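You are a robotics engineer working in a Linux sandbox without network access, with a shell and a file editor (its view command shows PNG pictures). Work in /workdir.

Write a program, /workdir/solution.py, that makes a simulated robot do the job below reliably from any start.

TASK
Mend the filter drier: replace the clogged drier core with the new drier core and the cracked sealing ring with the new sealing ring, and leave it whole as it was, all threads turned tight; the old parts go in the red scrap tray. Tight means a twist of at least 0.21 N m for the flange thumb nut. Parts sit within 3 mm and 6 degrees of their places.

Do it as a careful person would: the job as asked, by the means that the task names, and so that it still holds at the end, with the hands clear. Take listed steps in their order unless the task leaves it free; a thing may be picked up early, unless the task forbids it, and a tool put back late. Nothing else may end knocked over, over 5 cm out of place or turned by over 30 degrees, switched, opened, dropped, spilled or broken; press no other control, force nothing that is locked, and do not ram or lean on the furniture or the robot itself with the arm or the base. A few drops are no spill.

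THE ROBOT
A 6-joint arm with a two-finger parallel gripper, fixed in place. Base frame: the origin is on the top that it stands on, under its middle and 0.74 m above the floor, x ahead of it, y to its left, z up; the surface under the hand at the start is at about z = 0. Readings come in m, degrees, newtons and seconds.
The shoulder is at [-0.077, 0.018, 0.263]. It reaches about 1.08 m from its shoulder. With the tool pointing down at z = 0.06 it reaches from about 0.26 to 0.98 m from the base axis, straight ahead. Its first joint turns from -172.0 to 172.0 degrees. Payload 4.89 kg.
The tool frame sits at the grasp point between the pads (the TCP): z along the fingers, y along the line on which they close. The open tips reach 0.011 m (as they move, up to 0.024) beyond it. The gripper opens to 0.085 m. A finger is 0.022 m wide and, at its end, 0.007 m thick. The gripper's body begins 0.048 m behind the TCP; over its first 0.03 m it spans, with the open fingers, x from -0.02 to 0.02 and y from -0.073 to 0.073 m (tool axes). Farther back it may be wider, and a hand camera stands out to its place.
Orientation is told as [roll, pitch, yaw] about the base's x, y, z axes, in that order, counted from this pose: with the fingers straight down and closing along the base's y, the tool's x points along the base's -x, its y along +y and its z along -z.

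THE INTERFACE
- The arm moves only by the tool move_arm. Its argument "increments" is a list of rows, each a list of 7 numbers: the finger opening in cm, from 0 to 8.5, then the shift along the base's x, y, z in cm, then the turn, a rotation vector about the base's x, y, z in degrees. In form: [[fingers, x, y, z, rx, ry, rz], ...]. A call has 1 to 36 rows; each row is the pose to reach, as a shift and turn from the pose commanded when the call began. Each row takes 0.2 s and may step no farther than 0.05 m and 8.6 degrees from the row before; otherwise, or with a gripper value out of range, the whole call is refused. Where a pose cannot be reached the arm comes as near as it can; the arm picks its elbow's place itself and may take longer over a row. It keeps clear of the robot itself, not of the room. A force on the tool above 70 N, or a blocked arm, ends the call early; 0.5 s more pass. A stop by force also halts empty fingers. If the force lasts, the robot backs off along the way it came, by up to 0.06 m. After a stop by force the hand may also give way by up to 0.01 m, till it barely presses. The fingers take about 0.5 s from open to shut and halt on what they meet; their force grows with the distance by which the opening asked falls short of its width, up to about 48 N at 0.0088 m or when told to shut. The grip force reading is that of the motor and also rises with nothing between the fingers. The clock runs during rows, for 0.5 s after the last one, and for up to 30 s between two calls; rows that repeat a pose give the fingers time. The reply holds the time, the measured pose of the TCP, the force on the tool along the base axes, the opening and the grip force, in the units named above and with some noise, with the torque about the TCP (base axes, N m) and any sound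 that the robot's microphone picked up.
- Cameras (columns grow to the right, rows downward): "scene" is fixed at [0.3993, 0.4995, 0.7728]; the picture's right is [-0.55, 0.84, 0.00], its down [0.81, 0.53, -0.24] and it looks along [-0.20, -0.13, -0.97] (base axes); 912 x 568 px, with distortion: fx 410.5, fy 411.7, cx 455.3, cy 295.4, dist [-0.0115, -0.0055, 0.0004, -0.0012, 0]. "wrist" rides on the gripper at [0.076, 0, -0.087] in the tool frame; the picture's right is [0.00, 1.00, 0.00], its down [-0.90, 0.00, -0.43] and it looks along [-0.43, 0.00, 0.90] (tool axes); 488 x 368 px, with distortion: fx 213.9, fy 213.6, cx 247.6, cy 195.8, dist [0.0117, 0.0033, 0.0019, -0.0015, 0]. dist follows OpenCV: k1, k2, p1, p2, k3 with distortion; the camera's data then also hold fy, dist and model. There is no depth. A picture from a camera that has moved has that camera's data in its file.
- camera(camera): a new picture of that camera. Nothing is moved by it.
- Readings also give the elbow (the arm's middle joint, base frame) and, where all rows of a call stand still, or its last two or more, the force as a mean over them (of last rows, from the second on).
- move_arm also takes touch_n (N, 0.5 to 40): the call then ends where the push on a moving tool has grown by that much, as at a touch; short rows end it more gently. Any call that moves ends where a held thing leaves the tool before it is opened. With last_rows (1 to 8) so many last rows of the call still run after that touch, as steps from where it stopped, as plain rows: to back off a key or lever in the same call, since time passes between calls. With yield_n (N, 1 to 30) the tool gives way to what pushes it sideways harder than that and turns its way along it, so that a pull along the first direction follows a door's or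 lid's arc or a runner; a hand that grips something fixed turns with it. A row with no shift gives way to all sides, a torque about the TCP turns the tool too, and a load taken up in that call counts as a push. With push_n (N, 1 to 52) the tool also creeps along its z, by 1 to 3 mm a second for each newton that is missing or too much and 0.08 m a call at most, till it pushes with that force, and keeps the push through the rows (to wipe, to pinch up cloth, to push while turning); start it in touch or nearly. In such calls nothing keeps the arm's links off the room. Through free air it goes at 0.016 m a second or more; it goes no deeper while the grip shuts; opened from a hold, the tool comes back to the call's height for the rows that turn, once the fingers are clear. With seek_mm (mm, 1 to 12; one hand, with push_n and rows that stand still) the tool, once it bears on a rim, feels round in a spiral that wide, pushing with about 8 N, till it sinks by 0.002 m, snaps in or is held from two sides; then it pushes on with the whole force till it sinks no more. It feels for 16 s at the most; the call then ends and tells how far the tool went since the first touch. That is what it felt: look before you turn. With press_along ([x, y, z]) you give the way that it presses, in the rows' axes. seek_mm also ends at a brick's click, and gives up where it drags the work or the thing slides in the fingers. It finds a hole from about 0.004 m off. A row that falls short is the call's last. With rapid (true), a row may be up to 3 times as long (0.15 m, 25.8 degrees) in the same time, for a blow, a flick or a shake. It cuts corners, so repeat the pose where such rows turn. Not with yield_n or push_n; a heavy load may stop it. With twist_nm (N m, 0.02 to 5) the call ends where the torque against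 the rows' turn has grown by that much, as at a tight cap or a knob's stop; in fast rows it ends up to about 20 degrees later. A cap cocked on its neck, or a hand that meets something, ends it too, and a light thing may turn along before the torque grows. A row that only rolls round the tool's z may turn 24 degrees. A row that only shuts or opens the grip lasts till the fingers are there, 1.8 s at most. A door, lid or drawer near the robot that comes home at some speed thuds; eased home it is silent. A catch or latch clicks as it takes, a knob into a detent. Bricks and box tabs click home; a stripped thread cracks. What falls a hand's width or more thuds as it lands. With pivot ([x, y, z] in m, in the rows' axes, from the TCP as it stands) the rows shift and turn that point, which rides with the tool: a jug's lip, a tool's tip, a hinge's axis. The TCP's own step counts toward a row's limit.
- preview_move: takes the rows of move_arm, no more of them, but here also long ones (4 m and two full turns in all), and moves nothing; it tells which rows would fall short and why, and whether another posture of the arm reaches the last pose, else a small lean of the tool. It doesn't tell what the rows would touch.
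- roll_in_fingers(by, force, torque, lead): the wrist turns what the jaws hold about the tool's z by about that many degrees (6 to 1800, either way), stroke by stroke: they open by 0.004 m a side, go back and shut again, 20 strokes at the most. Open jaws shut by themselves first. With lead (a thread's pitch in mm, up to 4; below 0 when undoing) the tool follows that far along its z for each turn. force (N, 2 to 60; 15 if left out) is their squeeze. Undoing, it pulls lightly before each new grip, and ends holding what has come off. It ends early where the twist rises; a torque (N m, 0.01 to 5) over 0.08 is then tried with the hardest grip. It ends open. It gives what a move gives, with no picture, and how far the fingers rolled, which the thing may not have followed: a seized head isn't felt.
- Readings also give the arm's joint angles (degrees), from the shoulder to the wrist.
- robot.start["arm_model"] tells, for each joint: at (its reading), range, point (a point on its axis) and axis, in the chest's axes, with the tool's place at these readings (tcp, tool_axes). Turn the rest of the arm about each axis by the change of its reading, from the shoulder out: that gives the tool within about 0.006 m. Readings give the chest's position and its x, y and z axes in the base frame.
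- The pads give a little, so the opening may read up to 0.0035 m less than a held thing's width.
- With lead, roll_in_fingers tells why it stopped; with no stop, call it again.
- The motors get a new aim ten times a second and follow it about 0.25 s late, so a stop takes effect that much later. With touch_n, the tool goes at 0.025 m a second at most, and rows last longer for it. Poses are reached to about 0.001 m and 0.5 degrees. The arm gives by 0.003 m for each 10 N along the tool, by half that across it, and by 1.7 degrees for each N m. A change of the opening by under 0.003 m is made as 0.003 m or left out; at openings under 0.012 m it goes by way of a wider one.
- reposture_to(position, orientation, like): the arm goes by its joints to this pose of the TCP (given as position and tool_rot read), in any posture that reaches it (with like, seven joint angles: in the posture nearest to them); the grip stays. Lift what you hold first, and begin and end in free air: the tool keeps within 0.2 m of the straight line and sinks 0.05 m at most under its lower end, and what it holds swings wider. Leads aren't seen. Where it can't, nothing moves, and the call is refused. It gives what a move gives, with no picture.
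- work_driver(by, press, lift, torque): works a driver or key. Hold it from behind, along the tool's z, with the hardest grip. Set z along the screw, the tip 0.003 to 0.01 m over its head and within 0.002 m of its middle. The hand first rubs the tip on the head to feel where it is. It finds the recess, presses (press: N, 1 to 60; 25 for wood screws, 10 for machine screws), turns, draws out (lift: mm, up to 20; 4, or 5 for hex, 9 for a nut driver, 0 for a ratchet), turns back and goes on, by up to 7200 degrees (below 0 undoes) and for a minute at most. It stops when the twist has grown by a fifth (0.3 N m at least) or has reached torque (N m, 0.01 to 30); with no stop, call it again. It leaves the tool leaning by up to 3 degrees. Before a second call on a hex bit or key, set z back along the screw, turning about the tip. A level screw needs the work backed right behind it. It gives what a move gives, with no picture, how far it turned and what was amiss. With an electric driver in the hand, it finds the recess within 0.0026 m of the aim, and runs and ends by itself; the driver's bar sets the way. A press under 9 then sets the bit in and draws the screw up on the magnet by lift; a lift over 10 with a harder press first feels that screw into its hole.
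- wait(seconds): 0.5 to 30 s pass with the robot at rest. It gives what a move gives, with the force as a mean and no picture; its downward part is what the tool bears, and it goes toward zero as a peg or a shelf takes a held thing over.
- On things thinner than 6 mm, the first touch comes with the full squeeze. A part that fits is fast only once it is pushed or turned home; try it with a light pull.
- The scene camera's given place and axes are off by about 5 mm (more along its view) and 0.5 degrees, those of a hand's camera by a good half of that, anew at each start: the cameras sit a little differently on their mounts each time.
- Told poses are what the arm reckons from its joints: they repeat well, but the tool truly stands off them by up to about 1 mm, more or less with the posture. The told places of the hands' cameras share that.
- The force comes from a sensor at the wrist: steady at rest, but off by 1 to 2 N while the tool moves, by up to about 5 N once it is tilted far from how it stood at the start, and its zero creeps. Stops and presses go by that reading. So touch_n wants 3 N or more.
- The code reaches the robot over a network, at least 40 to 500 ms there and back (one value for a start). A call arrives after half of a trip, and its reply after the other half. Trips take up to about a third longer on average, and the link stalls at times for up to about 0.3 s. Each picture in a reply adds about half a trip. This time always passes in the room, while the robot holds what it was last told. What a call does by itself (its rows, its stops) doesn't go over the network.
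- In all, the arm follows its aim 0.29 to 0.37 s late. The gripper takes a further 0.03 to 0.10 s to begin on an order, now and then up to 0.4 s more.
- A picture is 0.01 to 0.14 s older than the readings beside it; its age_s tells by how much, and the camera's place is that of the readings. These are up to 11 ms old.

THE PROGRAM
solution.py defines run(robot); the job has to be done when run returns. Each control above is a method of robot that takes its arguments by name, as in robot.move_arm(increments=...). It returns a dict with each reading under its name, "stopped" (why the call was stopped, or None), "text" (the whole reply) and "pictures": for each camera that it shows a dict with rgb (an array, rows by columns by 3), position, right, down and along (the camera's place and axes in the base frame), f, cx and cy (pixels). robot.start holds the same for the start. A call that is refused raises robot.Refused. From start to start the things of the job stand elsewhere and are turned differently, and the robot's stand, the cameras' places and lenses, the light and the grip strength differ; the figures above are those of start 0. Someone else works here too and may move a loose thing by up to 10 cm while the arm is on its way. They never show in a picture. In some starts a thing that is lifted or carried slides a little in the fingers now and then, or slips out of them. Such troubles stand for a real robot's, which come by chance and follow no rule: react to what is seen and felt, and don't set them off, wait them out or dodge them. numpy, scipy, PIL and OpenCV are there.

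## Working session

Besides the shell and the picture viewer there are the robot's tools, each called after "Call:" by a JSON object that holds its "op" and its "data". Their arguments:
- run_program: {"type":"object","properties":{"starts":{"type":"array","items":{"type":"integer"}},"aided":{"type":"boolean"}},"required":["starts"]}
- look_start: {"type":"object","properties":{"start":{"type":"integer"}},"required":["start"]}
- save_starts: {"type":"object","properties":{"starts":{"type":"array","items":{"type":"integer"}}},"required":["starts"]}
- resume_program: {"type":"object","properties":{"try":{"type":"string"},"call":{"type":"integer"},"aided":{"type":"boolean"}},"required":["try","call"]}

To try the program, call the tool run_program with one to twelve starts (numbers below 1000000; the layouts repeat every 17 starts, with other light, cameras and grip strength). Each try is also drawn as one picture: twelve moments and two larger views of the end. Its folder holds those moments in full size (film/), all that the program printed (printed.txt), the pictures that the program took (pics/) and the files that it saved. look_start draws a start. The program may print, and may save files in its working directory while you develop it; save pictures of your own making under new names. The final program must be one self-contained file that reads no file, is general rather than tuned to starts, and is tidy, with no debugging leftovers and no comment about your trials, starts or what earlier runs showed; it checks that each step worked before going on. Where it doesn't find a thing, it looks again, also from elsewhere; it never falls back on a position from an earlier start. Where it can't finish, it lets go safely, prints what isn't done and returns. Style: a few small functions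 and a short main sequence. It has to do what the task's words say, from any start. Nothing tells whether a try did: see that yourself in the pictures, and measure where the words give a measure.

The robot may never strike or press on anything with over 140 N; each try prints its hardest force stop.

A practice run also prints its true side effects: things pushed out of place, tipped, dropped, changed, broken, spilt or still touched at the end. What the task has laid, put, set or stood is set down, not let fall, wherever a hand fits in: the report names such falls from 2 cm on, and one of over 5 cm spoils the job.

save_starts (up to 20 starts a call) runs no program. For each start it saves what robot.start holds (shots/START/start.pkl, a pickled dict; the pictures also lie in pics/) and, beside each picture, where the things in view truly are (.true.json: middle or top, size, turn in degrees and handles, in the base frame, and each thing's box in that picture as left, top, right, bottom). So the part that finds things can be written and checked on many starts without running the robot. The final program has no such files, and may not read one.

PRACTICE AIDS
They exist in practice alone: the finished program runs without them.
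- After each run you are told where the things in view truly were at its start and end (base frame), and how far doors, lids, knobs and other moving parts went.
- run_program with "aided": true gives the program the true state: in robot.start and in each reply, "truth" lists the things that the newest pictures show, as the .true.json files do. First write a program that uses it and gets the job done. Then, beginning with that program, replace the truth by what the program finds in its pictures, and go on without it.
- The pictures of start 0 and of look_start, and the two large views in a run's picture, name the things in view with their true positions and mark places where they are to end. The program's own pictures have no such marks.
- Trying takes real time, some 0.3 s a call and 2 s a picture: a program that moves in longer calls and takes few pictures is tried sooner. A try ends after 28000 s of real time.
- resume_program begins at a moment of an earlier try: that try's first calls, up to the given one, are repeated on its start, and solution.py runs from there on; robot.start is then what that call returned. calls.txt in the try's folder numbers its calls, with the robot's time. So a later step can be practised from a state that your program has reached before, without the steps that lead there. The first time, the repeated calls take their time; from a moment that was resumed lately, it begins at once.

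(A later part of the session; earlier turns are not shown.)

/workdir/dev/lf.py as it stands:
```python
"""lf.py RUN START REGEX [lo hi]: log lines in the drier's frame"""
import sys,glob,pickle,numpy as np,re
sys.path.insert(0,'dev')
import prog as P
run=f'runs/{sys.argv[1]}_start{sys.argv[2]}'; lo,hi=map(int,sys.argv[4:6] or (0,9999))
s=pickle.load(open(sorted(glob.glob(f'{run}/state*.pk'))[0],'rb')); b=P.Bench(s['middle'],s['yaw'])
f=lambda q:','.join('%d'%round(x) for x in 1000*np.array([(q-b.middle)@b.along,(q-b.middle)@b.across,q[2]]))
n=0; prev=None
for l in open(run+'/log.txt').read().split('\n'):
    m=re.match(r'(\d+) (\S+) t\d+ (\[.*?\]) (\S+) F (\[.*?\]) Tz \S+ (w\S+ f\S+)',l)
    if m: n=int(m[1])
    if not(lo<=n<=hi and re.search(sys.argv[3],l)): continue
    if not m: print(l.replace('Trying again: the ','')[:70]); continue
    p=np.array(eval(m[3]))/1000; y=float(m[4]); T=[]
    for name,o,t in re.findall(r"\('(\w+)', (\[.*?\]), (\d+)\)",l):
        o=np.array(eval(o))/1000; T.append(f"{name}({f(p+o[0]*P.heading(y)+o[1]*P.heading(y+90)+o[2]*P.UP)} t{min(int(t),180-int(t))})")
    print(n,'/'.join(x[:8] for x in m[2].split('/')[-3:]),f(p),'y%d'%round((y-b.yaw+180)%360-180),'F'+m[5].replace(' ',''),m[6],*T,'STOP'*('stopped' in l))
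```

Call:
{"op": "run_program", "data": {"starts": [550,551,552,553,554,555,556,557,558,559,560,561], "aided": true}}

```text
start 550: the program ran to its end; ended at 1579 s after 550 calls; force stops 0; side effects: none; picture: runs/072_start550/film.png
truly, at the start (base frame, m): new drier core middle [0.167, -0.403, 0.038], turned 62.0 degrees; new sealing ring middle [0.36, -0.432, 0.004], turned -55.0 degrees; drier shell middle [0.28, -0.59, 0.103], turned -90.0 degrees; flange thumb nut middle [0.28, -0.534, 0.058], turned -90.0 degrees; flange thumb nut middle [0.28, -0.646, 0.058], turned -90.0 degrees; scrap top [0.28, -0.85, 0.004], turned -90.0 degrees
truly, at the end (base frame, m): drier shell middle [0.28, -0.59, 0.103], turned -90.0 degrees; flange thumb nut middle [0.28, -0.534, 0.058], turned -167.0 degrees; flange thumb nut middle [0.28, -0.646, 0.058], turned 54.0 degrees; clogged drier core middle [0.28, -0.878, 0.042], turned -90.0 degrees; cracked sealing ring middle [0.279, -0.808, 0.008], turned -90.0 degrees; scrap top [0.28, -0.85, 0.004], turned -90.0 degrees; drier leaflet middle [0.644, -0.59, 0.243], turned -90.0 degrees; red scrap tray middle [0.28, -0.85, 0.015], turned -90.0 degrees
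Trying again: the thumb nut slipped.
Trying again: the new ring was not gripped.
Trying again: the hand did not get to [ 0.389 -0.434  0.048].
Trying again: the new ring was not gripped.
Trying again: the hand did not get to [ 0.387 -0.45   0.048].
Trying again: the hand did not get to [ 0.344 -0.434  0.048].
Trying again: the new ring slipped.
Trying again: the new ring was not gripped.
Trying again: the new ring had to be put right.
Trying again: the new core slipped.
Trying again: the shell slipped.
Done: the drier is mended and the old parts are in the tray.

start 551: the program ran to its end; ended at 1737 s after 717 calls; force stops 0; side effects: none; picture: runs/072_start551/film.png
truly, at the start (base frame, m): new drier core middle [0.535, 0.033, 0.038], turned 52.0 degrees; new sealing ring middle [0.346, -0.185, 0.004], turned -106.0 degrees; drier shell middle [0.615, -0.219, 0.103], turned -45.0 degrees; flange thumb nut middle [0.576, -0.179, 0.058], turned -45.0 degrees; flange thumb nut middle [0.655, -0.259, 0.058], turned -45.0 degrees; scrap top [0.799, -0.403, 0.004], turned -45.0 degrees; drier leaflet middle [0.87, 0.04, 0.243], turned -45.0 degrees
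truly, at the end (base frame, m): new sealing ring middle [0.615, -0.219, 0.04], turned -105.0 degrees; drier shell middle [0.616, -0.219, 0.103], turned 135.0 degrees; flange thumb nut middle [0.576, -0.179, 0.058], turned 103.0 degrees; flange thumb nut middle [0.655, -0.259, 0.058], turned -3.0 degrees; clogged drier core middle [0.809, -0.407, 0.042], turned -46.0 degrees; cracked sealing ring middle [0.755, -0.357, 0.008], turned -136.0 degrees; scrap top [0.783, -0.381, 0.004], turned -46.0 degrees; red scrap tray middle [0.783, -0.381, 0.015], turned -46.0 degrees; drier leaflet middle [0.87, 0.04, 0.243], turned -45.0 degrees
Trying again: the shell slipped.
Trying again: the lying shell was not gripped.
Trying again: the shell had to be put right.
Trying again: the cracked ring slipped.
Trying again: the cracked ring does not come off.
Trying again: the cracked ring slipped.
Trying again: the cracked ring is not to be seen.
Trying again: the cracked ring was not gripped.
Trying again: the thumb nut slipped.
Trying again: the cracked ring had to be put right.
Trying again: the cracked ring does not stand in the tray.
Trying again: the cracked ring has moved.
Trying again: the cracked ring had to be put right.
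Trying again: the shell had to be put right.
Trying again: the shell has moved.
Trying again: the thumb nut slipped.
Done: the drier is mended and the old parts are in the tray.

start 552: the program ran to its end; ended at 1061 s after 347 calls; force stops 0; side effects: none; picture: runs/072_start552/film.png
truly, at the start (base frame, m): new drier core middle [0.298, 0.362, 0.038], turned 174.0 degrees; new sealing ring middle [0.07, 0.396, 0.004], turned -91.0 degrees; drier shell middle [0.219, 0.54, 0.103], turned 90.0 degrees; flange thumb nut middle [0.219, 0.484, 0.058], turned 90.0 degrees; flange thumb nut middle [0.219, 0.596, 0.058], turned 90.0 degrees; scrap top [0.219, 0.8, 0.004], turned 90.0 degrees
truly, at the end (base frame, m): drier shell middle [0.22, 0.54, 0.103], turned 90.0 degrees; flange thumb nut middle [0.219, 0.484, 0.058], turned -88.0 degrees; flange thumb nut middle [0.219, 0.596, 0.058], turned -68.0 degrees; clogged drier core middle [0.218, 0.838, 0.042], turned 90.0 degrees; cracked sealing ring middle [0.219, 0.759, 0.008], turned 90.0 degrees; scrap top [0.219, 0.8, 0.004], turned 90.0 degrees; drier leaflet middle [-0.141, 0.542, 0.243], turned 92.0 degrees; red scrap tray middle [0.219, 0.8, 0.015], turned 90.0 degrees
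Trying again: the shell slipped.
Trying again: the clogged core slipped.
Trying again: the cracked ring slipped.
Trying again: the new ring slipped.
Done: the drier is mended and the old parts are in the tray.

start 553: the program ran to its end; ended at 1610 s after 1241 calls; force stops 0; side effects: none; picture: runs/072_start553/film.png
truly, at the start (base frame, m): new drier core middle [0.3, -0.419, 0.038], turned 22.0 degrees; new sealing ring middle [0.306, -0.302, 0.004], turned -102.0 degrees; drier shell middle [0.28, -0.59, 0.103], turned -90.0 degrees; flange thumb nut middle [0.28, -0.534, 0.058], turned -90.0 degrees; flange thumb nut middle [0.28, -0.646, 0.058], turned -90.0 degrees; scrap top [0.28, -0.85, 0.004], turned -90.0 degrees; drier leaflet middle [0.644, -0.59, 0.243], turned -90.0 degrees
truly, at the end (base frame, m): 
Trying again: the thumb nut slipped.
Trying again: the thumb nut slipped.
Trying again: the cracked ring slipped.
Trying again: the cracked ring slipped.
Trying again: the thumb nut slipped.
Trying again: the hand cannot get at the thumb nut.
Trying again: the hand cannot get at the thumb nut.
Trying again: the hand cannot get at the thumb nut.
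Trying again: the hand cannot get at the thumb nut.
Trying again: the hand cannot get at the thumb nut.
Trying again: the hand cannot get at the thumb nut.
Trying again: the hand cannot get at the thumb nut.
Trying again: the hand cannot get at the thumb nut.
Trying again: the hand cannot get at the thumb nut.
Trying again: the hand cannot get at the thumb nut.
Trying again: the hand cannot get at the thumb nut.
Trying again: the hand cannot get at the thumb nut.
Trying again: the hand cannot get at the thumb nut.
Trying again: the hand cannot get at the thumb nut.
Trying again: the hand cannot get at the thumb nut.
Trying again: the hand cannot get at the thumb nut.
Trying again: the hand cannot get at the thumb nut.
Trying again: the hand cannot get at the thumb nut.
Trying again: the hand cannot get at the thumb nut.
Trying again: the hand cannot get at the thumb nut.
Trying again: the hand cannot get at the thumb nut.
Trying again: the hand cannot get at the thumb nut.
Trying again: the hand cannot get at the thumb nut.
Stopped: no try to tighten the far nut worked.
Not done: tighten the far nut, tighten the near nut.

start 554: the program ran to its end; ended at 1283 s after 387 calls; force stops 0; side effects: none; picture: runs/072_start554/film.png
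truly, at the start (base frame, m): new drier core middle [0.46, -0.487, 0.038], turned 164.0 degrees; new sealing ring middle [0.414, -0.334, 0.004], turned -111.0 degrees; drier shell middle [0.28, -0.59, 0.103], turned -90.0 degrees; flange thumb nut middle [0.28, -0.534, 0.058], turned -90.0 degrees; flange thumb nut middle [0.28, -0.646, 0.058], turned -90.0 degrees; scrap top [0.28, -0.85, 0.004], turned -90.0 degrees
truly, at the end (base frame, m): drier shell middle [0.281, -0.589, 0.103], turned -90.0 degrees; flange thumb nut middle [0.28, -0.534, 0.058], turned 106.0 degrees; flange thumb nut middle [0.28, -0.646, 0.058], turned -45.0 degrees; clogged drier core middle [0.28, -0.876, 0.042], turned -90.0 degrees; cracked sealing ring middle [0.28, -0.811, 0.008], turned -90.0 degrees; scrap top [0.28, -0.851, 0.004], turned -90.0 degrees; drier leaflet middle [0.644, -0.59, 0.243], turned -90.0 degrees; red scrap tray middle [0.28, -0.851, 0.015], turned -90.0 degrees
Trying again: the shell slipped.
Trying again: the clogged core slipped.
Trying again: the cracked ring slipped.
Trying again: the new ring slipped.
Trying again: the new core slipped.
Trying again: the shell has moved.
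Done: the drier is mended and the old parts are in the tray.

start 555: the program ran to its end; ended at 1064 s after 312 calls; force stops 0; side effects: none; picture: runs/072_start555/film.png
truly, at the start (base frame, m): new drier core middle [0.449, 0.035, 0.038], turned -163.0 degrees; new sealing ring middle [0.517, -0.395, 0.004], turned 1.0 degrees; drier shell middle [0.615, -0.219, 0.103], turned -45.0 degrees; flange thumb nut middle [0.576, -0.179, 0.058], turned -45.0 degrees; flange thumb nut middle [0.655, -0.259, 0.058], turned -45.0 degrees; scrap top [0.799, -0.403, 0.004], turned -45.0 degrees; drier leaflet middle [0.872, 0.038, 0.243], turned -45.0 degrees
truly, at the end (base frame, m): drier shell middle [0.616, -0.219, 0.103], turned -45.0 degrees; flange thumb nut middle [0.576, -0.179, 0.058], turned 149.0 degrees; flange thumb nut middle [0.655, -0.259, 0.058], turned -64.0 degrees; clogged drier core middle [0.825, -0.428, 0.042], turned -17.0 degrees; cracked sealing ring middle [0.774, -0.374, 0.008], turned -45.0 degrees; scrap top [0.799, -0.403, 0.004], turned -45.0 degrees; drier leaflet middle [0.872, 0.038, 0.243], turned -45.0 degrees; red scrap tray middle [0.799, -0.403, 0.015], turned -45.0 degrees
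Trying again: the shell slipped.
Done: the drier is mended and the old parts are in the tray.

start 556: the program ran to its end; ended at 1183 s after 404 calls; force stops 0; side effects: none; picture: runs/072_start556/film.png
truly, at the start (base frame, m): new drier core middle [0.012, 0.477, 0.038], turned -160.0 degrees; new sealing ring middle [0.291, 0.524, 0.004], turned 2.0 degrees; drier shell middle [0.17, 0.54, 0.103], turned 90.0 degrees; flange thumb nut middle [0.17, 0.484, 0.058], turned 90.0 degrees; flange thumb nut middle [0.17, 0.596, 0.058], turned 90.0 degrees; scrap top [0.17, 0.8, 0.004], turned 90.0 degrees
truly, at the end (base frame, m): drier shell middle [0.17, 0.54, 0.103], turned 91.0 degrees; flange thumb nut middle [0.17, 0.484, 0.058], turned -118.0 degrees; flange thumb nut middle [0.17, 0.596, 0.058], turned -75.0 degrees; clogged drier core middle [0.171, 0.843, 0.042], turned 89.0 degrees; cracked sealing ring middle [0.172, 0.762, 0.008], turned 90.0 degrees; scrap top [0.17, 0.8, 0.004], turned 90.0 degrees; drier leaflet middle [-0.194, 0.54, 0.243], turned 90.0 degrees; red scrap tray middle [0.17, 0.8, 0.015], turned 90.0 degrees
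Trying again: the thumb nut slipped.
Trying again: the clogged core slipped.
Trying again: the new core slipped.
Trying again: the thumb nut slipped.
Trying again: the thumb nut had to be put right.
Done: the drier is mended and the old parts are in the tray.

start 557: the program ran to its end; ended at 1184 s after 365 calls; force stops 0; side effects: none; picture: runs/072_start557/film.png
truly, at the start (base frame, m): new drier core middle [0.271, -0.395, 0.038], turned -151.0 degrees; new sealing ring middle [0.111, -0.59, 0.004], turned 174.0 degrees; drier shell middle [0.28, -0.59, 0.103], turned -90.0 degrees; flange thumb nut middle [0.28, -0.534, 0.058], turned -90.0 degrees; flange thumb nut middle [0.28, -0.646, 0.058], turned -90.0 degrees; scrap top [0.28, -0.85, 0.004], turned -90.0 degrees
truly, at the end (base frame, m): drier shell middle [0.279, -0.589, 0.103], turned -90.0 degrees; flange thumb nut middle [0.28, -0.534, 0.058], turned 61.0 degrees; flange thumb nut middle [0.28, -0.646, 0.058], turned -24.0 degrees; clogged drier core middle [0.28, -0.877, 0.042], turned -90.0 degrees; cracked sealing ring middle [0.28, -0.81, 0.008], turned -90.0 degrees; scrap top [0.28, -0.85, 0.004], turned -90.0 degrees; drier leaflet middle [0.644, -0.59, 0.243], turned -90.0 degrees; red scrap tray middle [0.28, -0.85, 0.015], turned -90.0 degrees
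Trying again: the shell slipped.
Trying again: the clogged core slipped.
Trying again: the new ring slipped.
Trying again: the new ring has moved.
Trying again: the new ring was not gripped.
Done: the drier is mended and the old parts are in the tray.

start 558: the program ran to its end; ended at 1641 s after 596 calls; force stops 0; side effects: none; picture: runs/072_start558/film.png
truly, at the start (base frame, m): new drier core middle [0.266, 0.396, 0.038], turned 37.0 degrees; new sealing ring middle [0.169, 0.33, 0.004], turned -84.0 degrees; drier shell middle [0.17, 0.49, 0.103], turned 90.0 degrees; flange thumb nut middle [0.17, 0.434, 0.058], turned 90.0 degrees; flange thumb nut middle [0.17, 0.546, 0.058], turned 90.0 degrees; scrap top [0.17, 0.75, 0.004], turned 90.0 degrees; drier leaflet middle [-0.181, 0.488, 0.243], turned 90.0 degrees
truly, at the end (base frame, m): drier shell middle [0.17, 0.49, 0.103], turned 90.0 degrees; flange thumb nut middle [0.17, 0.434, 0.058], turned -168.0 degrees; flange thumb nut middle [0.17, 0.546, 0.058], turned -155.0 degrees; clogged drier core middle [0.171, 0.79, 0.042], turned 91.0 degrees; cracked sealing ring middle [0.172, 0.714, 0.008], turned 90.0 degrees; scrap top [0.17, 0.754, 0.004], turned 91.0 degrees; drier leaflet middle [-0.181, 0.488, 0.243], turned 90.0 degrees; red scrap tray middle [0.17, 0.754, 0.015], turned 91.0 degrees
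Trying again: the thumb nut slipped.
Trying again: the thumb nut slipped.
Trying again: the clogged core slipped.
Trying again: the new ring slipped.
Trying again: the new ring slipped.
Trying again: the new ring had to be put right.
Trying again: the thumb nut had to be put right.
Trying again: the thumb nut had to be put right.
Done: the drier is mended and the old parts are in the tray.

start 559: the program ran to its end; ended at 1215 s after 434 calls; force stops 0; side effects: none; picture: runs/072_start559/film.png
truly, at the start (base frame, m): new drier core middle [0.354, 0.277, 0.038], turned 43.0 degrees; new sealing ring middle [0.269, 0.319, 0.004], turned 20.0 degrees; drier shell middle [0.502, 0.333, 0.103], turned 45.0 degrees; flange thumb nut middle [0.462, 0.293, 0.058], turned 45.0 degrees; flange thumb nut middle [0.541, 0.372, 0.058], turned 45.0 degrees; scrap top [0.686, 0.516, 0.004], turned 45.0 degrees
truly, at the end (base frame, m): drier shell middle [0.503, 0.333, 0.103], turned 45.0 degrees; flange thumb nut middle [0.462, 0.293, 0.058], turned -76.0 degrees; flange thumb nut middle [0.541, 0.372, 0.058], turned 29.0 degrees; clogged drier core middle [0.713, 0.545, 0.042], turned -59.0 degrees; cracked sealing ring middle [0.66, 0.489, 0.008], turned 45.0 degrees; scrap top [0.686, 0.517, 0.004], turned 45.0 degrees; drier leaflet middle [0.245, 0.59, 0.243], turned 45.0 degrees; red scrap tray middle [0.686, 0.517, 0.015], turned 45.0 degrees
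Trying again: the thumb nut slipped.
Trying again: the thumb nut slipped.
Trying again: the clogged core slipped.
Trying again: the clogged core had to be put right.
Trying again: the new core slipped.
Trying again: the thumb nut had to be put right.
Done: the drier is mended and the old parts are in the tray.

start 560: the program ran to its end; ended at 951 s after 298 calls; force stops 0; side effects: none; picture: runs/072_start560/film.png
truly, at the start (base frame, m): new drier core middle [0.333, -0.414, 0.038], turned -4.0 degrees; new sealing ring middle [0.412, -0.725, 0.004], turned 127.0 degrees; drier shell middle [0.28, -0.59, 0.103], turned -90.0 degrees; flange thumb nut middle [0.28, -0.534, 0.058], turned -90.0 degrees; flange thumb nut middle [0.28, -0.646, 0.058], turned -90.0 degrees; scrap top [0.28, -0.85, 0.004], turned -90.0 degrees
truly, at the end (base frame, m): drier shell middle [0.28, -0.591, 0.103], turned -90.0 degrees; flange thumb nut middle [0.28, -0.534, 0.058], turned 104.0 degrees; flange thumb nut middle [0.28, -0.646, 0.058], turned -95.0 degrees; clogged drier core middle [0.279, -0.877, 0.042], turned -90.0 degrees; cracked sealing ring middle [0.28, -0.808, 0.008], turned -95.0 degrees; scrap top [0.28, -0.85, 0.004], turned -90.0 degrees; drier leaflet middle [0.644, -0.59, 0.243], turned -90.0 degrees; red scrap tray middle [0.28, -0.85, 0.015], turned -90.0 degrees
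Trying again: the cracked ring slipped.
Done: the drier is mended and the old parts are in the tray.

start 561: the program ran to its end; ended at 1060 s after 395 calls; force stops 0; side effects: none; picture: runs/072_start561/film.png
truly, at the start (base frame, m): new drier core middle [0.262, 0.361, 0.038], turned 111.0 degrees; new sealing ring middle [0.019, 0.611, 0.004], turned 176.0 degrees; drier shell middle [0.17, 0.59, 0.103], turned 90.0 degrees; flange thumb nut middle [0.17, 0.534, 0.058], turned 90.0 degrees; flange thumb nut middle [0.17, 0.646, 0.058], turned 90.0 degrees; scrap top [0.17, 0.85, 0.004], turned 90.0 degrees; drier leaflet middle [-0.194, 0.59, 0.243], turned 90.0 degrees
truly, at the end (base frame, m): drier shell middle [0.17, 0.589, 0.103], turned 90.0 degrees; flange thumb nut middle [0.17, 0.534, 0.058], turned 104.0 degrees; flange thumb nut middle [0.17, 0.646, 0.058], turned -17.0 degrees; clogged drier core middle [0.169, 0.889, 0.042], turned 90.0 degrees; cracked sealing ring middle [0.169, 0.815, 0.008], turned 90.0 degrees; scrap top [0.17, 0.85, 0.004], turned 90.0 degrees; drier leaflet middle [-0.194, 0.59, 0.243], turned 90.0 degrees; red scrap tray middle [0.17, 0.85, 0.015], turned 90.0 degrees
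Trying again: the thumb nut slipped.
Trying again: the clogged core slipped.
Trying again: the new ring slipped.
Trying again: the new core slipped.
Trying again: the thumb nut had to be put right.
Done: the drier is mended and the old parts are in the tray.
```

```bash
cd /workdir && grep -n '>>>\|!!!' runs/072_start553/log.txt | head -12; python3 dev/lf.py 072 553 '.' 0 9999 > /tmp/l553.txt; n=$(grep -n 'cannot get' /tmp/l553.txt | head -1 | cut -d: -f1); sed -n "$((n-75)),$((n+2))p" /tmp/l553.txt | grep -v SHOT | cut -c1-150 | awk '!/preview/ || c++<4'; grep seen runs/072_start553/log.txt | tail -1
```

```text
47:!!! dropping thumb nut at [ 267. -483.  121.]
49:>>> Trying again: the thumb nut slipped.
91:!!! dropping thumb nut at [ 305. -702.  120.]
93:>>> Trying again: the thumb nut slipped.
151:!!! dropping cracked ring at [ 281. -590.   86.]
153:>>> Trying again: the cracked ring slipped.
166:>>> Trying again: the cracked ring slipped.
294:>>> Trying again: the thumb nut slipped.
339:>>> Trying again: the hand cannot get at the thumb nut.
383:>>> Trying again: the hand cannot get at the thumb nut.
427:>>> Trying again: the hand cannot get at the thumb nut.
471:>>> Trying again: the hand cannot get at the thumb nut.
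=== step tighten the far nut call 236
237 start_nu/pick_up/fingers 0,30,330 y-90 F[0,0,0] w40.3 f0 
238 look_clo/travel/move 65,60,265 y40 F[0,0,0] w40.3 f0 
239 look_clo/travel/move 130,91,200 y170 F[0,0,1] w40.3 f0 
240 look_clo/travel/move 131,91,91 y170 F[0,0,1] w40.3 f0 
242 travel/rise/move 131,90,94 y170 F[0,0,0] w40.3 f0 
243 look_dow/travel/move 208,107,93 y14 F[0,0,0] w40.3 f0 
245 look_dow/travel/move 206,108,95 y14 F[0,0,0] w40.3 f0 
247 preview every row is in reach
248 stand_up/lift_fal/fingers 206,108,95 y14 F[0,0,1] w56.3 f0 
249 lift_fal/travel/move 131,89,95 y14 F[0,0,0] w56.3 f0 
250 lift_fal/travel/move 131,89,56 y14 F[0,0,1] w56.3 f0 nut(132,89,8 t0) 
251 lift_fal/grip/feel 131,89,27 y14 F[0,-1,0] w56.3 f0 nut(133,89,8 t0) 
252 lift_fal/grip/fingers 131,90,27 y14 F[0,0,1] w30.1 f35 nut(132,90,8 t0) 
253 lift_fal/draw_off/feel 131,90,57 y14 F[0,-1,0] w30.1 f35 nut(132,90,38 t0) 
254 travel/rise/move 131,90,134 y14 F[0,0,0] w30.1 f35 nut(131,90,115 t0) 
255 stand_up/travel/move -200,90,135 y24 F[0,0,0] w30.1 f35 nut(-198,89,116 t0) 
256 stand_up/travel/move -199,91,44 y24 F[0,0,1] w30.1 f35 nut(-198,91,26 t0) 
257 stand_up/set_down/feel -199,90,26 y24 F[0,0,1] w30.1 f35 nut(-199,90,8 t0) STOP
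258 set_down/release/fingers -199,90,26 y24 F[0,0,0] w56.0 f0 nut(-199,90,8 t0) 
259 set_down/rise/move -200,90,66 y24 F[0,0,0] w56.0 f0 nut(-199,89,8 t0) 
260 stand_up/quarter_/fingers -200,90,66 y24 F[0,0,0] w52.0 f0 nut(-199,89,8 t0) 
261 stand_up/quarter_/move -200,90,90 y24 F[0,0,1] w52.0 f0 
262 stand_up/quarter_/move -189,95,84 y24 F[-1,-1,1] w52.0 f0 
263 quarter_/grip/feel -188,95,25 y24 F[-2,-1,2] w52.0 f0 nut(-183,96,5 t0) 
264 quarter_/grip/fingers -188,95,25 y24 F[-1,-1,1] w30.1 f35 nut(-183,97,5 t0) 
265 stand_up/quarter_/move -190,94,36 y24 F[-1,-2,1] w27.2 f2 nut(-177,98,10 t1) 
>>> thumb nut slipped.
266 let_go/release/fingers -190,95,36 y24 F[-1,-1,1] w26.8 f0 
267 let_go/rise/move -190,95,200 y24 F[0,0,0] w26.8 f0 
268 let_go/fingers -190,95,200 y24 F[0,0,0] w59.9 f0 
269 survey/travel/move 1,-30,330 y90 F[0,0,0] w59.9 f0 
271 survey/travel/move 0,0,331 y0 F[0,0,0] w59.9 f0 
272 survey/travel/move 0,30,329 y-89 F[0,0,0] w59.9 f0 
   seen [('thumb nut', [355, -370, 0], ''), ('thumb nut', [-21, -464, 
274 start_nu/pick_up/fingers 0,30,329 y-90 F[0,0,0] w40.0 f0 
275 look_clo/travel/move -64,-136,265 y20 F[0,0,0] w40.0 f0 
276 look_clo/travel/move -121,-288,205 y121 F[0,-1,0] w40.0 f0 
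277 look_clo/travel/move -121,-288,205 y121 F[0,-1,0] w40.0 f0 
279 look_dow/travel/move -121,-288,205 y121 F[0,-1,1] w40.0 f0 
280 look_dow/travel/move -121,-288,205 y121 F[0,-1,1] w40.0 f0 
282 look_dow/travel/move -121,-288,205 y121 F[0,0,1] w40.0 f0 
283 look_dow/travel/move -121,-288,205 y121 F[0,-1,0] w40.0 f0 
285 preview would fall short: row 1, 2 (row 1: the arm would meet the 
286 preview would fall short: row 1, 2 (row 1: the arm would meet the 
287 preview would fall short: row 1, 2 (row 1: the arm would meet the 
>>> hand cannot get at the thumb nut.
309 let_go/release/fingers -121,-288,205 y121 F[0,-1,1] w40.0 f0 
310 let_go/fingers -120,-288,205 y121 F[0,-1,0] w59.9 f0 
   seen [('thumb nut', [356, -370, 0], ''), ('thumb nut', [-22, -464, 0], '')] tray [ 280. -849.    0.] 90 missing []
```

View /workdir/runs/072_start553/film.png

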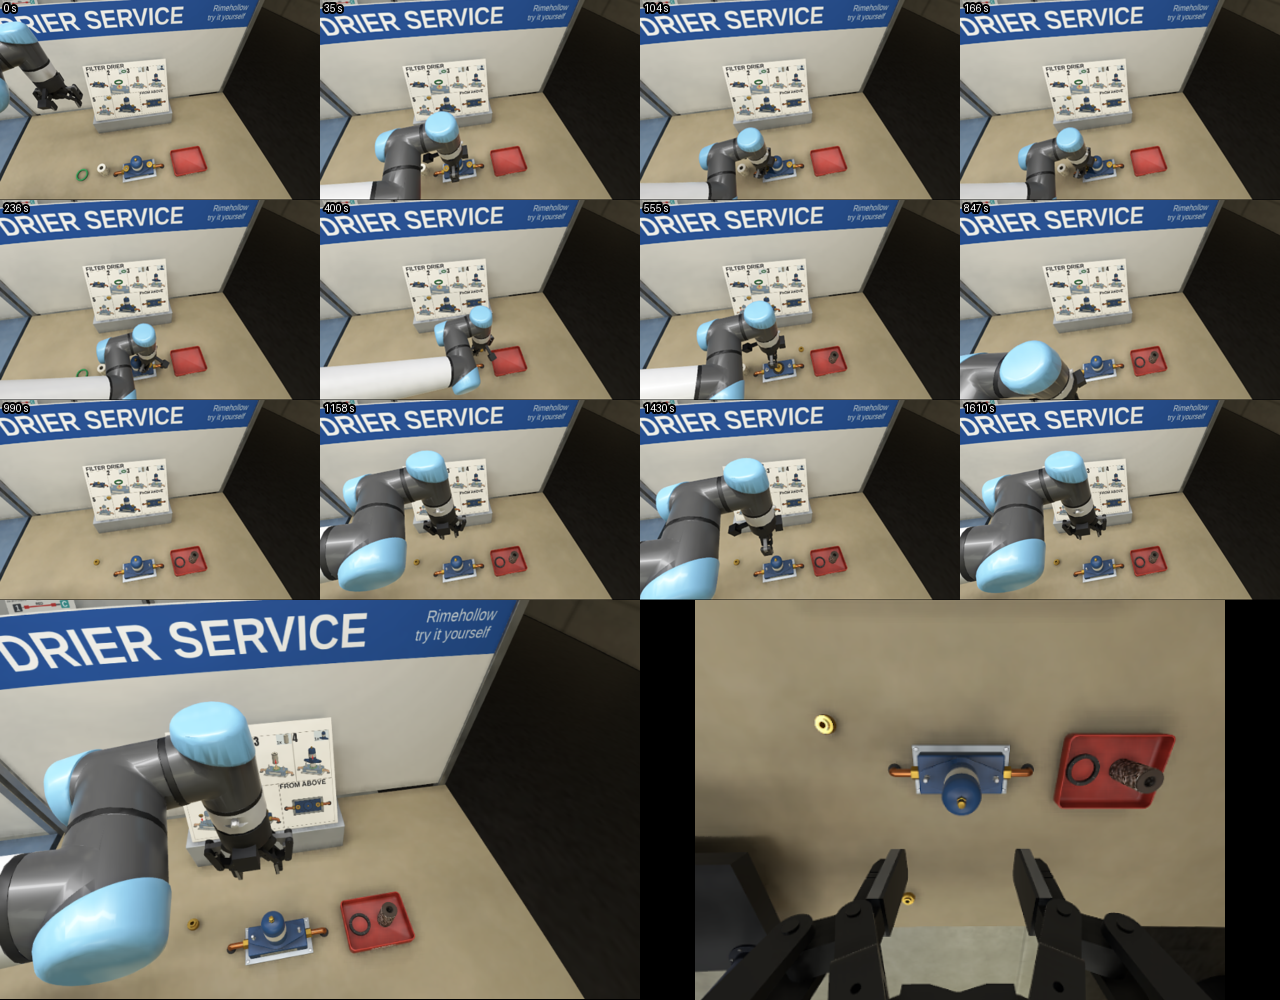

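```bash
cd /workdir && grep -h -m3 'fall short' runs/069_start2005/*.txt | cut -c1-400 | head -3; python3 dev/lf.py 072 550 'ring|travel/move.*STOP' 170 330 | cut -c1-150 | head -50; grep seen runs/072_start550/log.txt | sed -n 8p
```

```text
>>> would fall short: row 1 (row 1: the arm would meet the robot's body; short by 0.018 m and 1.0 degrees; no clear posture reaches the last pose from here; it does with the tool turned by [5.0, 14.0, 0.0] degrees about the base axes)
would fall short: row 1 (row 1: the arm would meet the robot's body; short by 0.018 m and 1.0 degrees; no clear posture reaches the last pose from here; it does with the tool turned by [5.0, 14.0, 0.0] degrees about the base axes)
170 scrap/travel/move 218,-1,88 y0 F[0,0,1] w28.8 f21 ring(219,-2,65 t0) 
171 SHOT scrap_ring/scrap
172 scrap/set_down/feel 218,-1,32 y0 F[0,-1,1] w28.8 f21 ring(219,-1,8 t0) STOP
173 set_down/release/fingers 218,-1,32 y0 F[0,0,1] w65.2 f0 ring(219,-2,8 t0) 
174 set_down/rise/move 218,-1,62 y0 F[0,0,0] w65.2 f0 ring(219,-3,8 t0) 
175 scrap/seen_at/move 219,-1,78 y0 F[0,-1,0] w65.2 f0 
176 scrap/seen_at/fingers 219,-1,78 y0 F[0,-1,0] w65.2 f0 
177 SHOT scrap_ring/scrap/seen_at
   seen [('thumb nut', [341, -720, 0], ''), ('shell', [124, -580, 0], 
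=== step fit the new ring call 190
191 fit_ring/pick_up/fingers 0,-150,329 y90 F[0,-1,0] w19.6 f0 
192 look_clo/travel/move -156,62,200 y0 F[-1,-1,1] w19.6 f0 
193 look_clo/travel/move -155,62,82 y0 F[0,0,1] w19.6 f0 
194 SHOT fit_ring/pick_up/look_closer
195 pick_up/travel/move -155,62,83 y0 F[0,-1,1] w19.6 f0 
196 pick_up/travel/move -155,61,49 y0 F[-1,0,2] w19.6 f0 nut(-149,85,14 t90) 
197 SHOT fit_ring/pick_up
198 pick_up/grip/feel -155,61,48 y0 F[-1,-1,0] w19.6 f0 ring(-154,85,4 t0) nut(-149,86,14 t90) STOP
>>> new ring was not gripped.
   seen [('thumb nut', [342, -721, 0], ''), ('shell', [135, -581, 0], 
213 fit_ring/pick_up/fingers 0,-150,330 y90 F[0,-1,0] w19.6 f0 
214 look_clo/travel/move -155,110,200 y0 F[0,0,1] w19.6 f0 
215 look_clo/travel/move -154,110,83 y0 F[-1,0,1] w19.6 f0 
216 SHOT fit_ring/pick_up/look_closer
217 pick_up/travel/move -155,108,83 y0 F[0,-1,1] w19.6 f0 
218 pick_up/travel/move -155,108,52 y0 F[-1,0,1] w19.6 f0 nut(-149,86,14 t90) STOP
   seen [('thumb nut', [340, -720, 0], ''), ('shell', [123, -581, 0], 
234 fit_ring/pick_up/fingers 0,-150,330 y90 F[0,-1,0] w19.6 f0 
235 pick_up/lay_flat/fingers 0,-150,330 y90 F[0,-1,0] w85.3 f0 
236 lay_flat/travel/move -155,86,200 y-59 F[-1,-1,0] w85.3 f0 
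237 lay_flat/travel/move -155,85,147 y-59 F[0,-1,1] w85.3 f0 
238 SHOT fit_ring/pick_up/lay_flat
239 lay_flat/travel/move -154,85,148 y22 F[-1,-1,0] w85.3 f0 
240 SHOT fit_ring/pick_up/lay_flat
241 lay_flat/travel/move -155,84,148 y101 F[0,0,1] w85.3 f0 
242 SHOT fit_ring/pick_up/lay_flat
244 lay_flat/lift_fal/fingers -155,84,148 y101 F[0,0,1] w85.3 f0 
245 lift_fal/travel/move -152,85,148 y90 F[-1,0,0] w85.3 f0 
246 lift_fal/travel/move -153,85,95 y90 F[0,-1,1] w85.3 f0 
247 lift_fal/grip/feel -152,85,27 y90 F[0,0,1] w85.3 f0 ring(-154,85,4 t0) nut(-149,85,14 t90) 
248 lift_fal/grip/fingers -153,86,32 y90 F[0,4,10] w24.8 f4 ring(-142,84,4 t0) nut(-150,88,14 t90) 
>>> new ring was not gripped.
249 let_go/release/fingers -153,86,32 y90 F[0,5,12] w24.8 f3 ring(-142,84,4 t0) nut(-150,88,14 t90) 
   seen [('thumb nut', [340, -720, 0], ''), ('shell', [123, -581, 0], 
265 fit_ring/pick_up/fingers 0,-150,330 y90 F[0,0,0] w20.0 f0 
266 look_clo/travel/move -139,106,200 y-10 F[-1,-1,0] w20.0 f0 
267 look_clo/travel/move -138,106,83 y-10 F[0,-1,1] w20.0 f0 
268 SHOT fit_ring/pick_up/look_closer
269 pick_up/travel/move -139,106,83 y-10 F[0,0,1] w20.0 f0 
270 pick_up/travel/move -139,107,52 y-10 F[0,0,1] w20.0 f0 nut(-150,88,14 t90) STOP
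   seen [('thumb nut', [340, -720, 0], ''), ('shell', [124, -580, 0], ''), ('new core', [167, -402, 0], ''), ('new ring', [365, -434, 0], ''), ('thumb nut', [201, -368, 0], 'LIES')] tray [ 280. -845.    0.] 90 missing []
```

```bash
cd /workdir && python3 dev/lf.py 072 551 'grip|>>>|!!!|draw_off|STOP' 170 520 | cut -c1-150 | head -70; grep seen runs/072_start551/log.txt | sed 's/.*tray/tray/' | uniq -c | awk '{print $1,$3,$4,$5,$6,$7,$9}' | tr '\n' ';'
```

```text
181 scrap_ri/grip_on_/fingers 0,30,330 y-90 F[0,0,1] w65.5 f0 
182 grip_on_/travel/move 0,0,200 y0 F[0,-1,0] w65.2 f0 
183 grip_on_/travel/move 0,0,77 y0 F[0,0,1] w65.2 f0 ring(0,1,40 t0) 
184 grip_on_/grip/feel 0,0,57 y0 F[0,0,0] w65.2 f0 ring(0,1,40 t0) 
185 grip_on_/grip/fingers 0,0,57 y0 F[0,0,1] w55.3 f37 ring(0,1,40 t0) 
!!! dropping cracked ring at [ 655. -260.  120.]
>>> cracked ring slipped.
225 lift_fal/grip/feel 82,-3,50 y178 F[0,0,1] w84.7 f0 ring(77,0,50 t51) 
226 lift_fal/grip/fingers 82,-17,55 y177 F[-23,-16,10] w33.6 f32 ring(79,-17,39 t41) 
227 lift_fal/draw_off/feel 82,-18,56 y177 F[-4,-2,1] w31.2 f21 ring(79,-18,38 t39) STOP
228 draw_off/release/fingers 82,-19,56 y177 F[0,0,1] w83.6 f0 ring(79,-32,24 t49) 
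>>> cracked ring does not come off.
266 lift_fal/grip/feel 87,-36,28 y-70 F[1,0,1] w84.7 f0 ring(79,-33,24 t48) 
267 lift_fal/grip/fingers 85,-40,30 y-70 F[-11,-2,6] w26.0 f8 ring(89,-33,28 t89) 
268 lift_fal/draw_off/feel 86,-40,30 y-69 F[-2,-1,2] w24.3 f2 ring(88,-34,28 t90) STOP
>>> cracked ring slipped.
>>> cracked ring is not to be seen.
303 lift_fal/grip/feel 122,-55,35 y80 F[0,0,1] w85.1 f0 nut(118,-69,8 t0) ring(115,-59,13 t20) STOP
304 lift_fal/grip/fingers 127,-55,47 y80 F[2,-4,18] w25.3 f4 nut(116,-70,8 t0) ring(112,-62,14 t19) 
>>> cracked ring was not gripped.
326 lift_fal/grip/feel 118,-70,30 y3 F[1,-1,1] w56.4 f1 nut(117,-69,8 t0) ring(115,-62,13 t19) STOP
327 lift_fal/grip/fingers 119,-69,33 y3 F[1,1,7] w28.3 f37 nut(117,-69,8 t0) ring(118,-55,14 t20) 
328 lift_fal/draw_off/feel 118,-70,59 y3 F[0,-1,-1] w28.3 f37 nut(116,-69,34 t0) ring(117,-66,27 t66) 
!!! dropping thumb nut at [ 649. -353.  178.]
>>> thumb nut slipped.
360 lift_fal/grip/feel 106,-86,27 y105 F[0,-1,0] w84.7 f0 nut(110,-78,12 t38) ring(104,-90,4 t0) 
361 lift_fal/grip/fingers 108,-86,32 y105 F[1,-1,8] w29.3 f21 nut(107,-80,12 t42) ring(102,-90,4 t0) 
362 lift_fal/draw_off/feel 106,-86,57 y105 F[1,0,-1] w29.3 f21 
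>>> cracked ring had to be put right.
384 pick_up/grip/feel 95,-113,28 y-20 F[0,0,0] w19.9 f0 
385 pick_up/grip/fingers 95,-113,28 y-20 F[0,0,0] w9.7 f24 ring(103,-90,4 t0) 
>>> cracked ring does not stand in the tray.
>>> cracked ring has moved.
434 lift_fal/grip/feel 197,41,30 y-90 F[1,0,0] w65.2 f0 ring(197,49,23 t34) 
435 lift_fal/grip/fingers 197,41,31 y-90 F[0,0,2] w29.3 f21 ring(196,49,23 t34) 
436 lift_fal/draw_off/feel 197,41,60 y-90 F[0,-1,0] w29.3 f20 ring(197,49,52 t34) 
>>> cracked ring had to be put right.
458 pick_up/grip/feel 92,120,28 y0 F[0,-1,0] w19.9 f0 ring(94,145,4 t0) 
459 pick_up/grip/fingers 92,121,28 y0 F[0,-1,0] w9.7 f14 ring(91,144,4 t0) 
484 pick_up/grip/feel -215,-191,28 y0 F[1,0,0] w20.3 f0 ring(-215,-165,4 t0) 
485 pick_up/grip/fingers -215,-191,28 y0 F[1,-1,0] w9.7 f24 ring(-216,-168,4 t0) 
509 pick_up/grip/feel -234,122,56 y0 F[1,0,0] w60.4 f0 core(-235,122,38 t0) 
510 pick_up/grip/fingers -235,122,56 y0 F[0,0,0] w38.4 f37 core(-236,122,38 t0) 
1 [ 801. -408. 0.] 135 [];1 [ 801. -404. 0.] 135 [];1 [ 801. -405. 0.] 135 [];1 [ 801. -408. 0.] 135 [];1 [ 801. -403. 0.] 135 [];1 [ 801. -405. 0.] 135 [];1 scrap_core/scrap/seen_at/move t550 [825.6, -430.7, 144.3] F;1 scrap_core/scrap/seen_at/fingers t551 [825.6, -430.7, 144.4] F;1 SHOT scrap_core/scrap/seen_at    ;2 [ 797. -404. 0.] 135 [];1 [ 797. -401. 0.] 135 [];1 [ 797. -403. 0.] 135 ['cracked;1 Trying again: the cracked ring not;1 [ 797. -401. 0.] 135 [];1 [ 782. -380. 0.] 135 [];2 [ 782. -381. 0.] 135 [];1 scrap_ring/scrap/seen_at/move t950 [757.7, -355.9, 78.2] F;1 scrap_ring/scrap/seen_at/fingers t952 [757.9, -355.8, 77.9] F;1 SHOT scrap_ring/scrap/seen_at    ;1 [ 782. -382. 0.] 135 [];1 [ 780. -383. 0.] 135 [];1 [ 780. -381. 0.] 135 [];1 scrap_ring/scrap/seen_at/move t1093 [755.7, -357.0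, 77.6] F;1 scrap_ring/scrap/seen_at/fingers t1094 [755.8, -356.8, 77.4] F;1 SHOT scrap_ring/scrap/seen_at    ;1 [ 781. -381. 0.] 135 [];1 fit_ring/seen_at/move t1141 [615.5, -219.5, 110.0] F;1 fit_ring/seen_at/fingers t1142 [615.5, -219.4, 109.9] F;1 SHOT fit_ring/seen_at    ;1 [ 782. -380. 0.] 135 [];1 fit_core/seen_at/move t1185 [615.3, -219.9, 187.3] F;1 fit_core/seen_at/fingers t1186 [615.3, -219.9, 187.4] F;1 SHOT fit_core/seen_at    ;1 [ 782. -382. 0.] 135 [];1 [ 781. -381. 0.] 135 [];2 [ 782. -380. 0.] 135 [];1 [ 781. -381. 0.] 135 [];2 [ 782. -380. 0.] 135 [];
```

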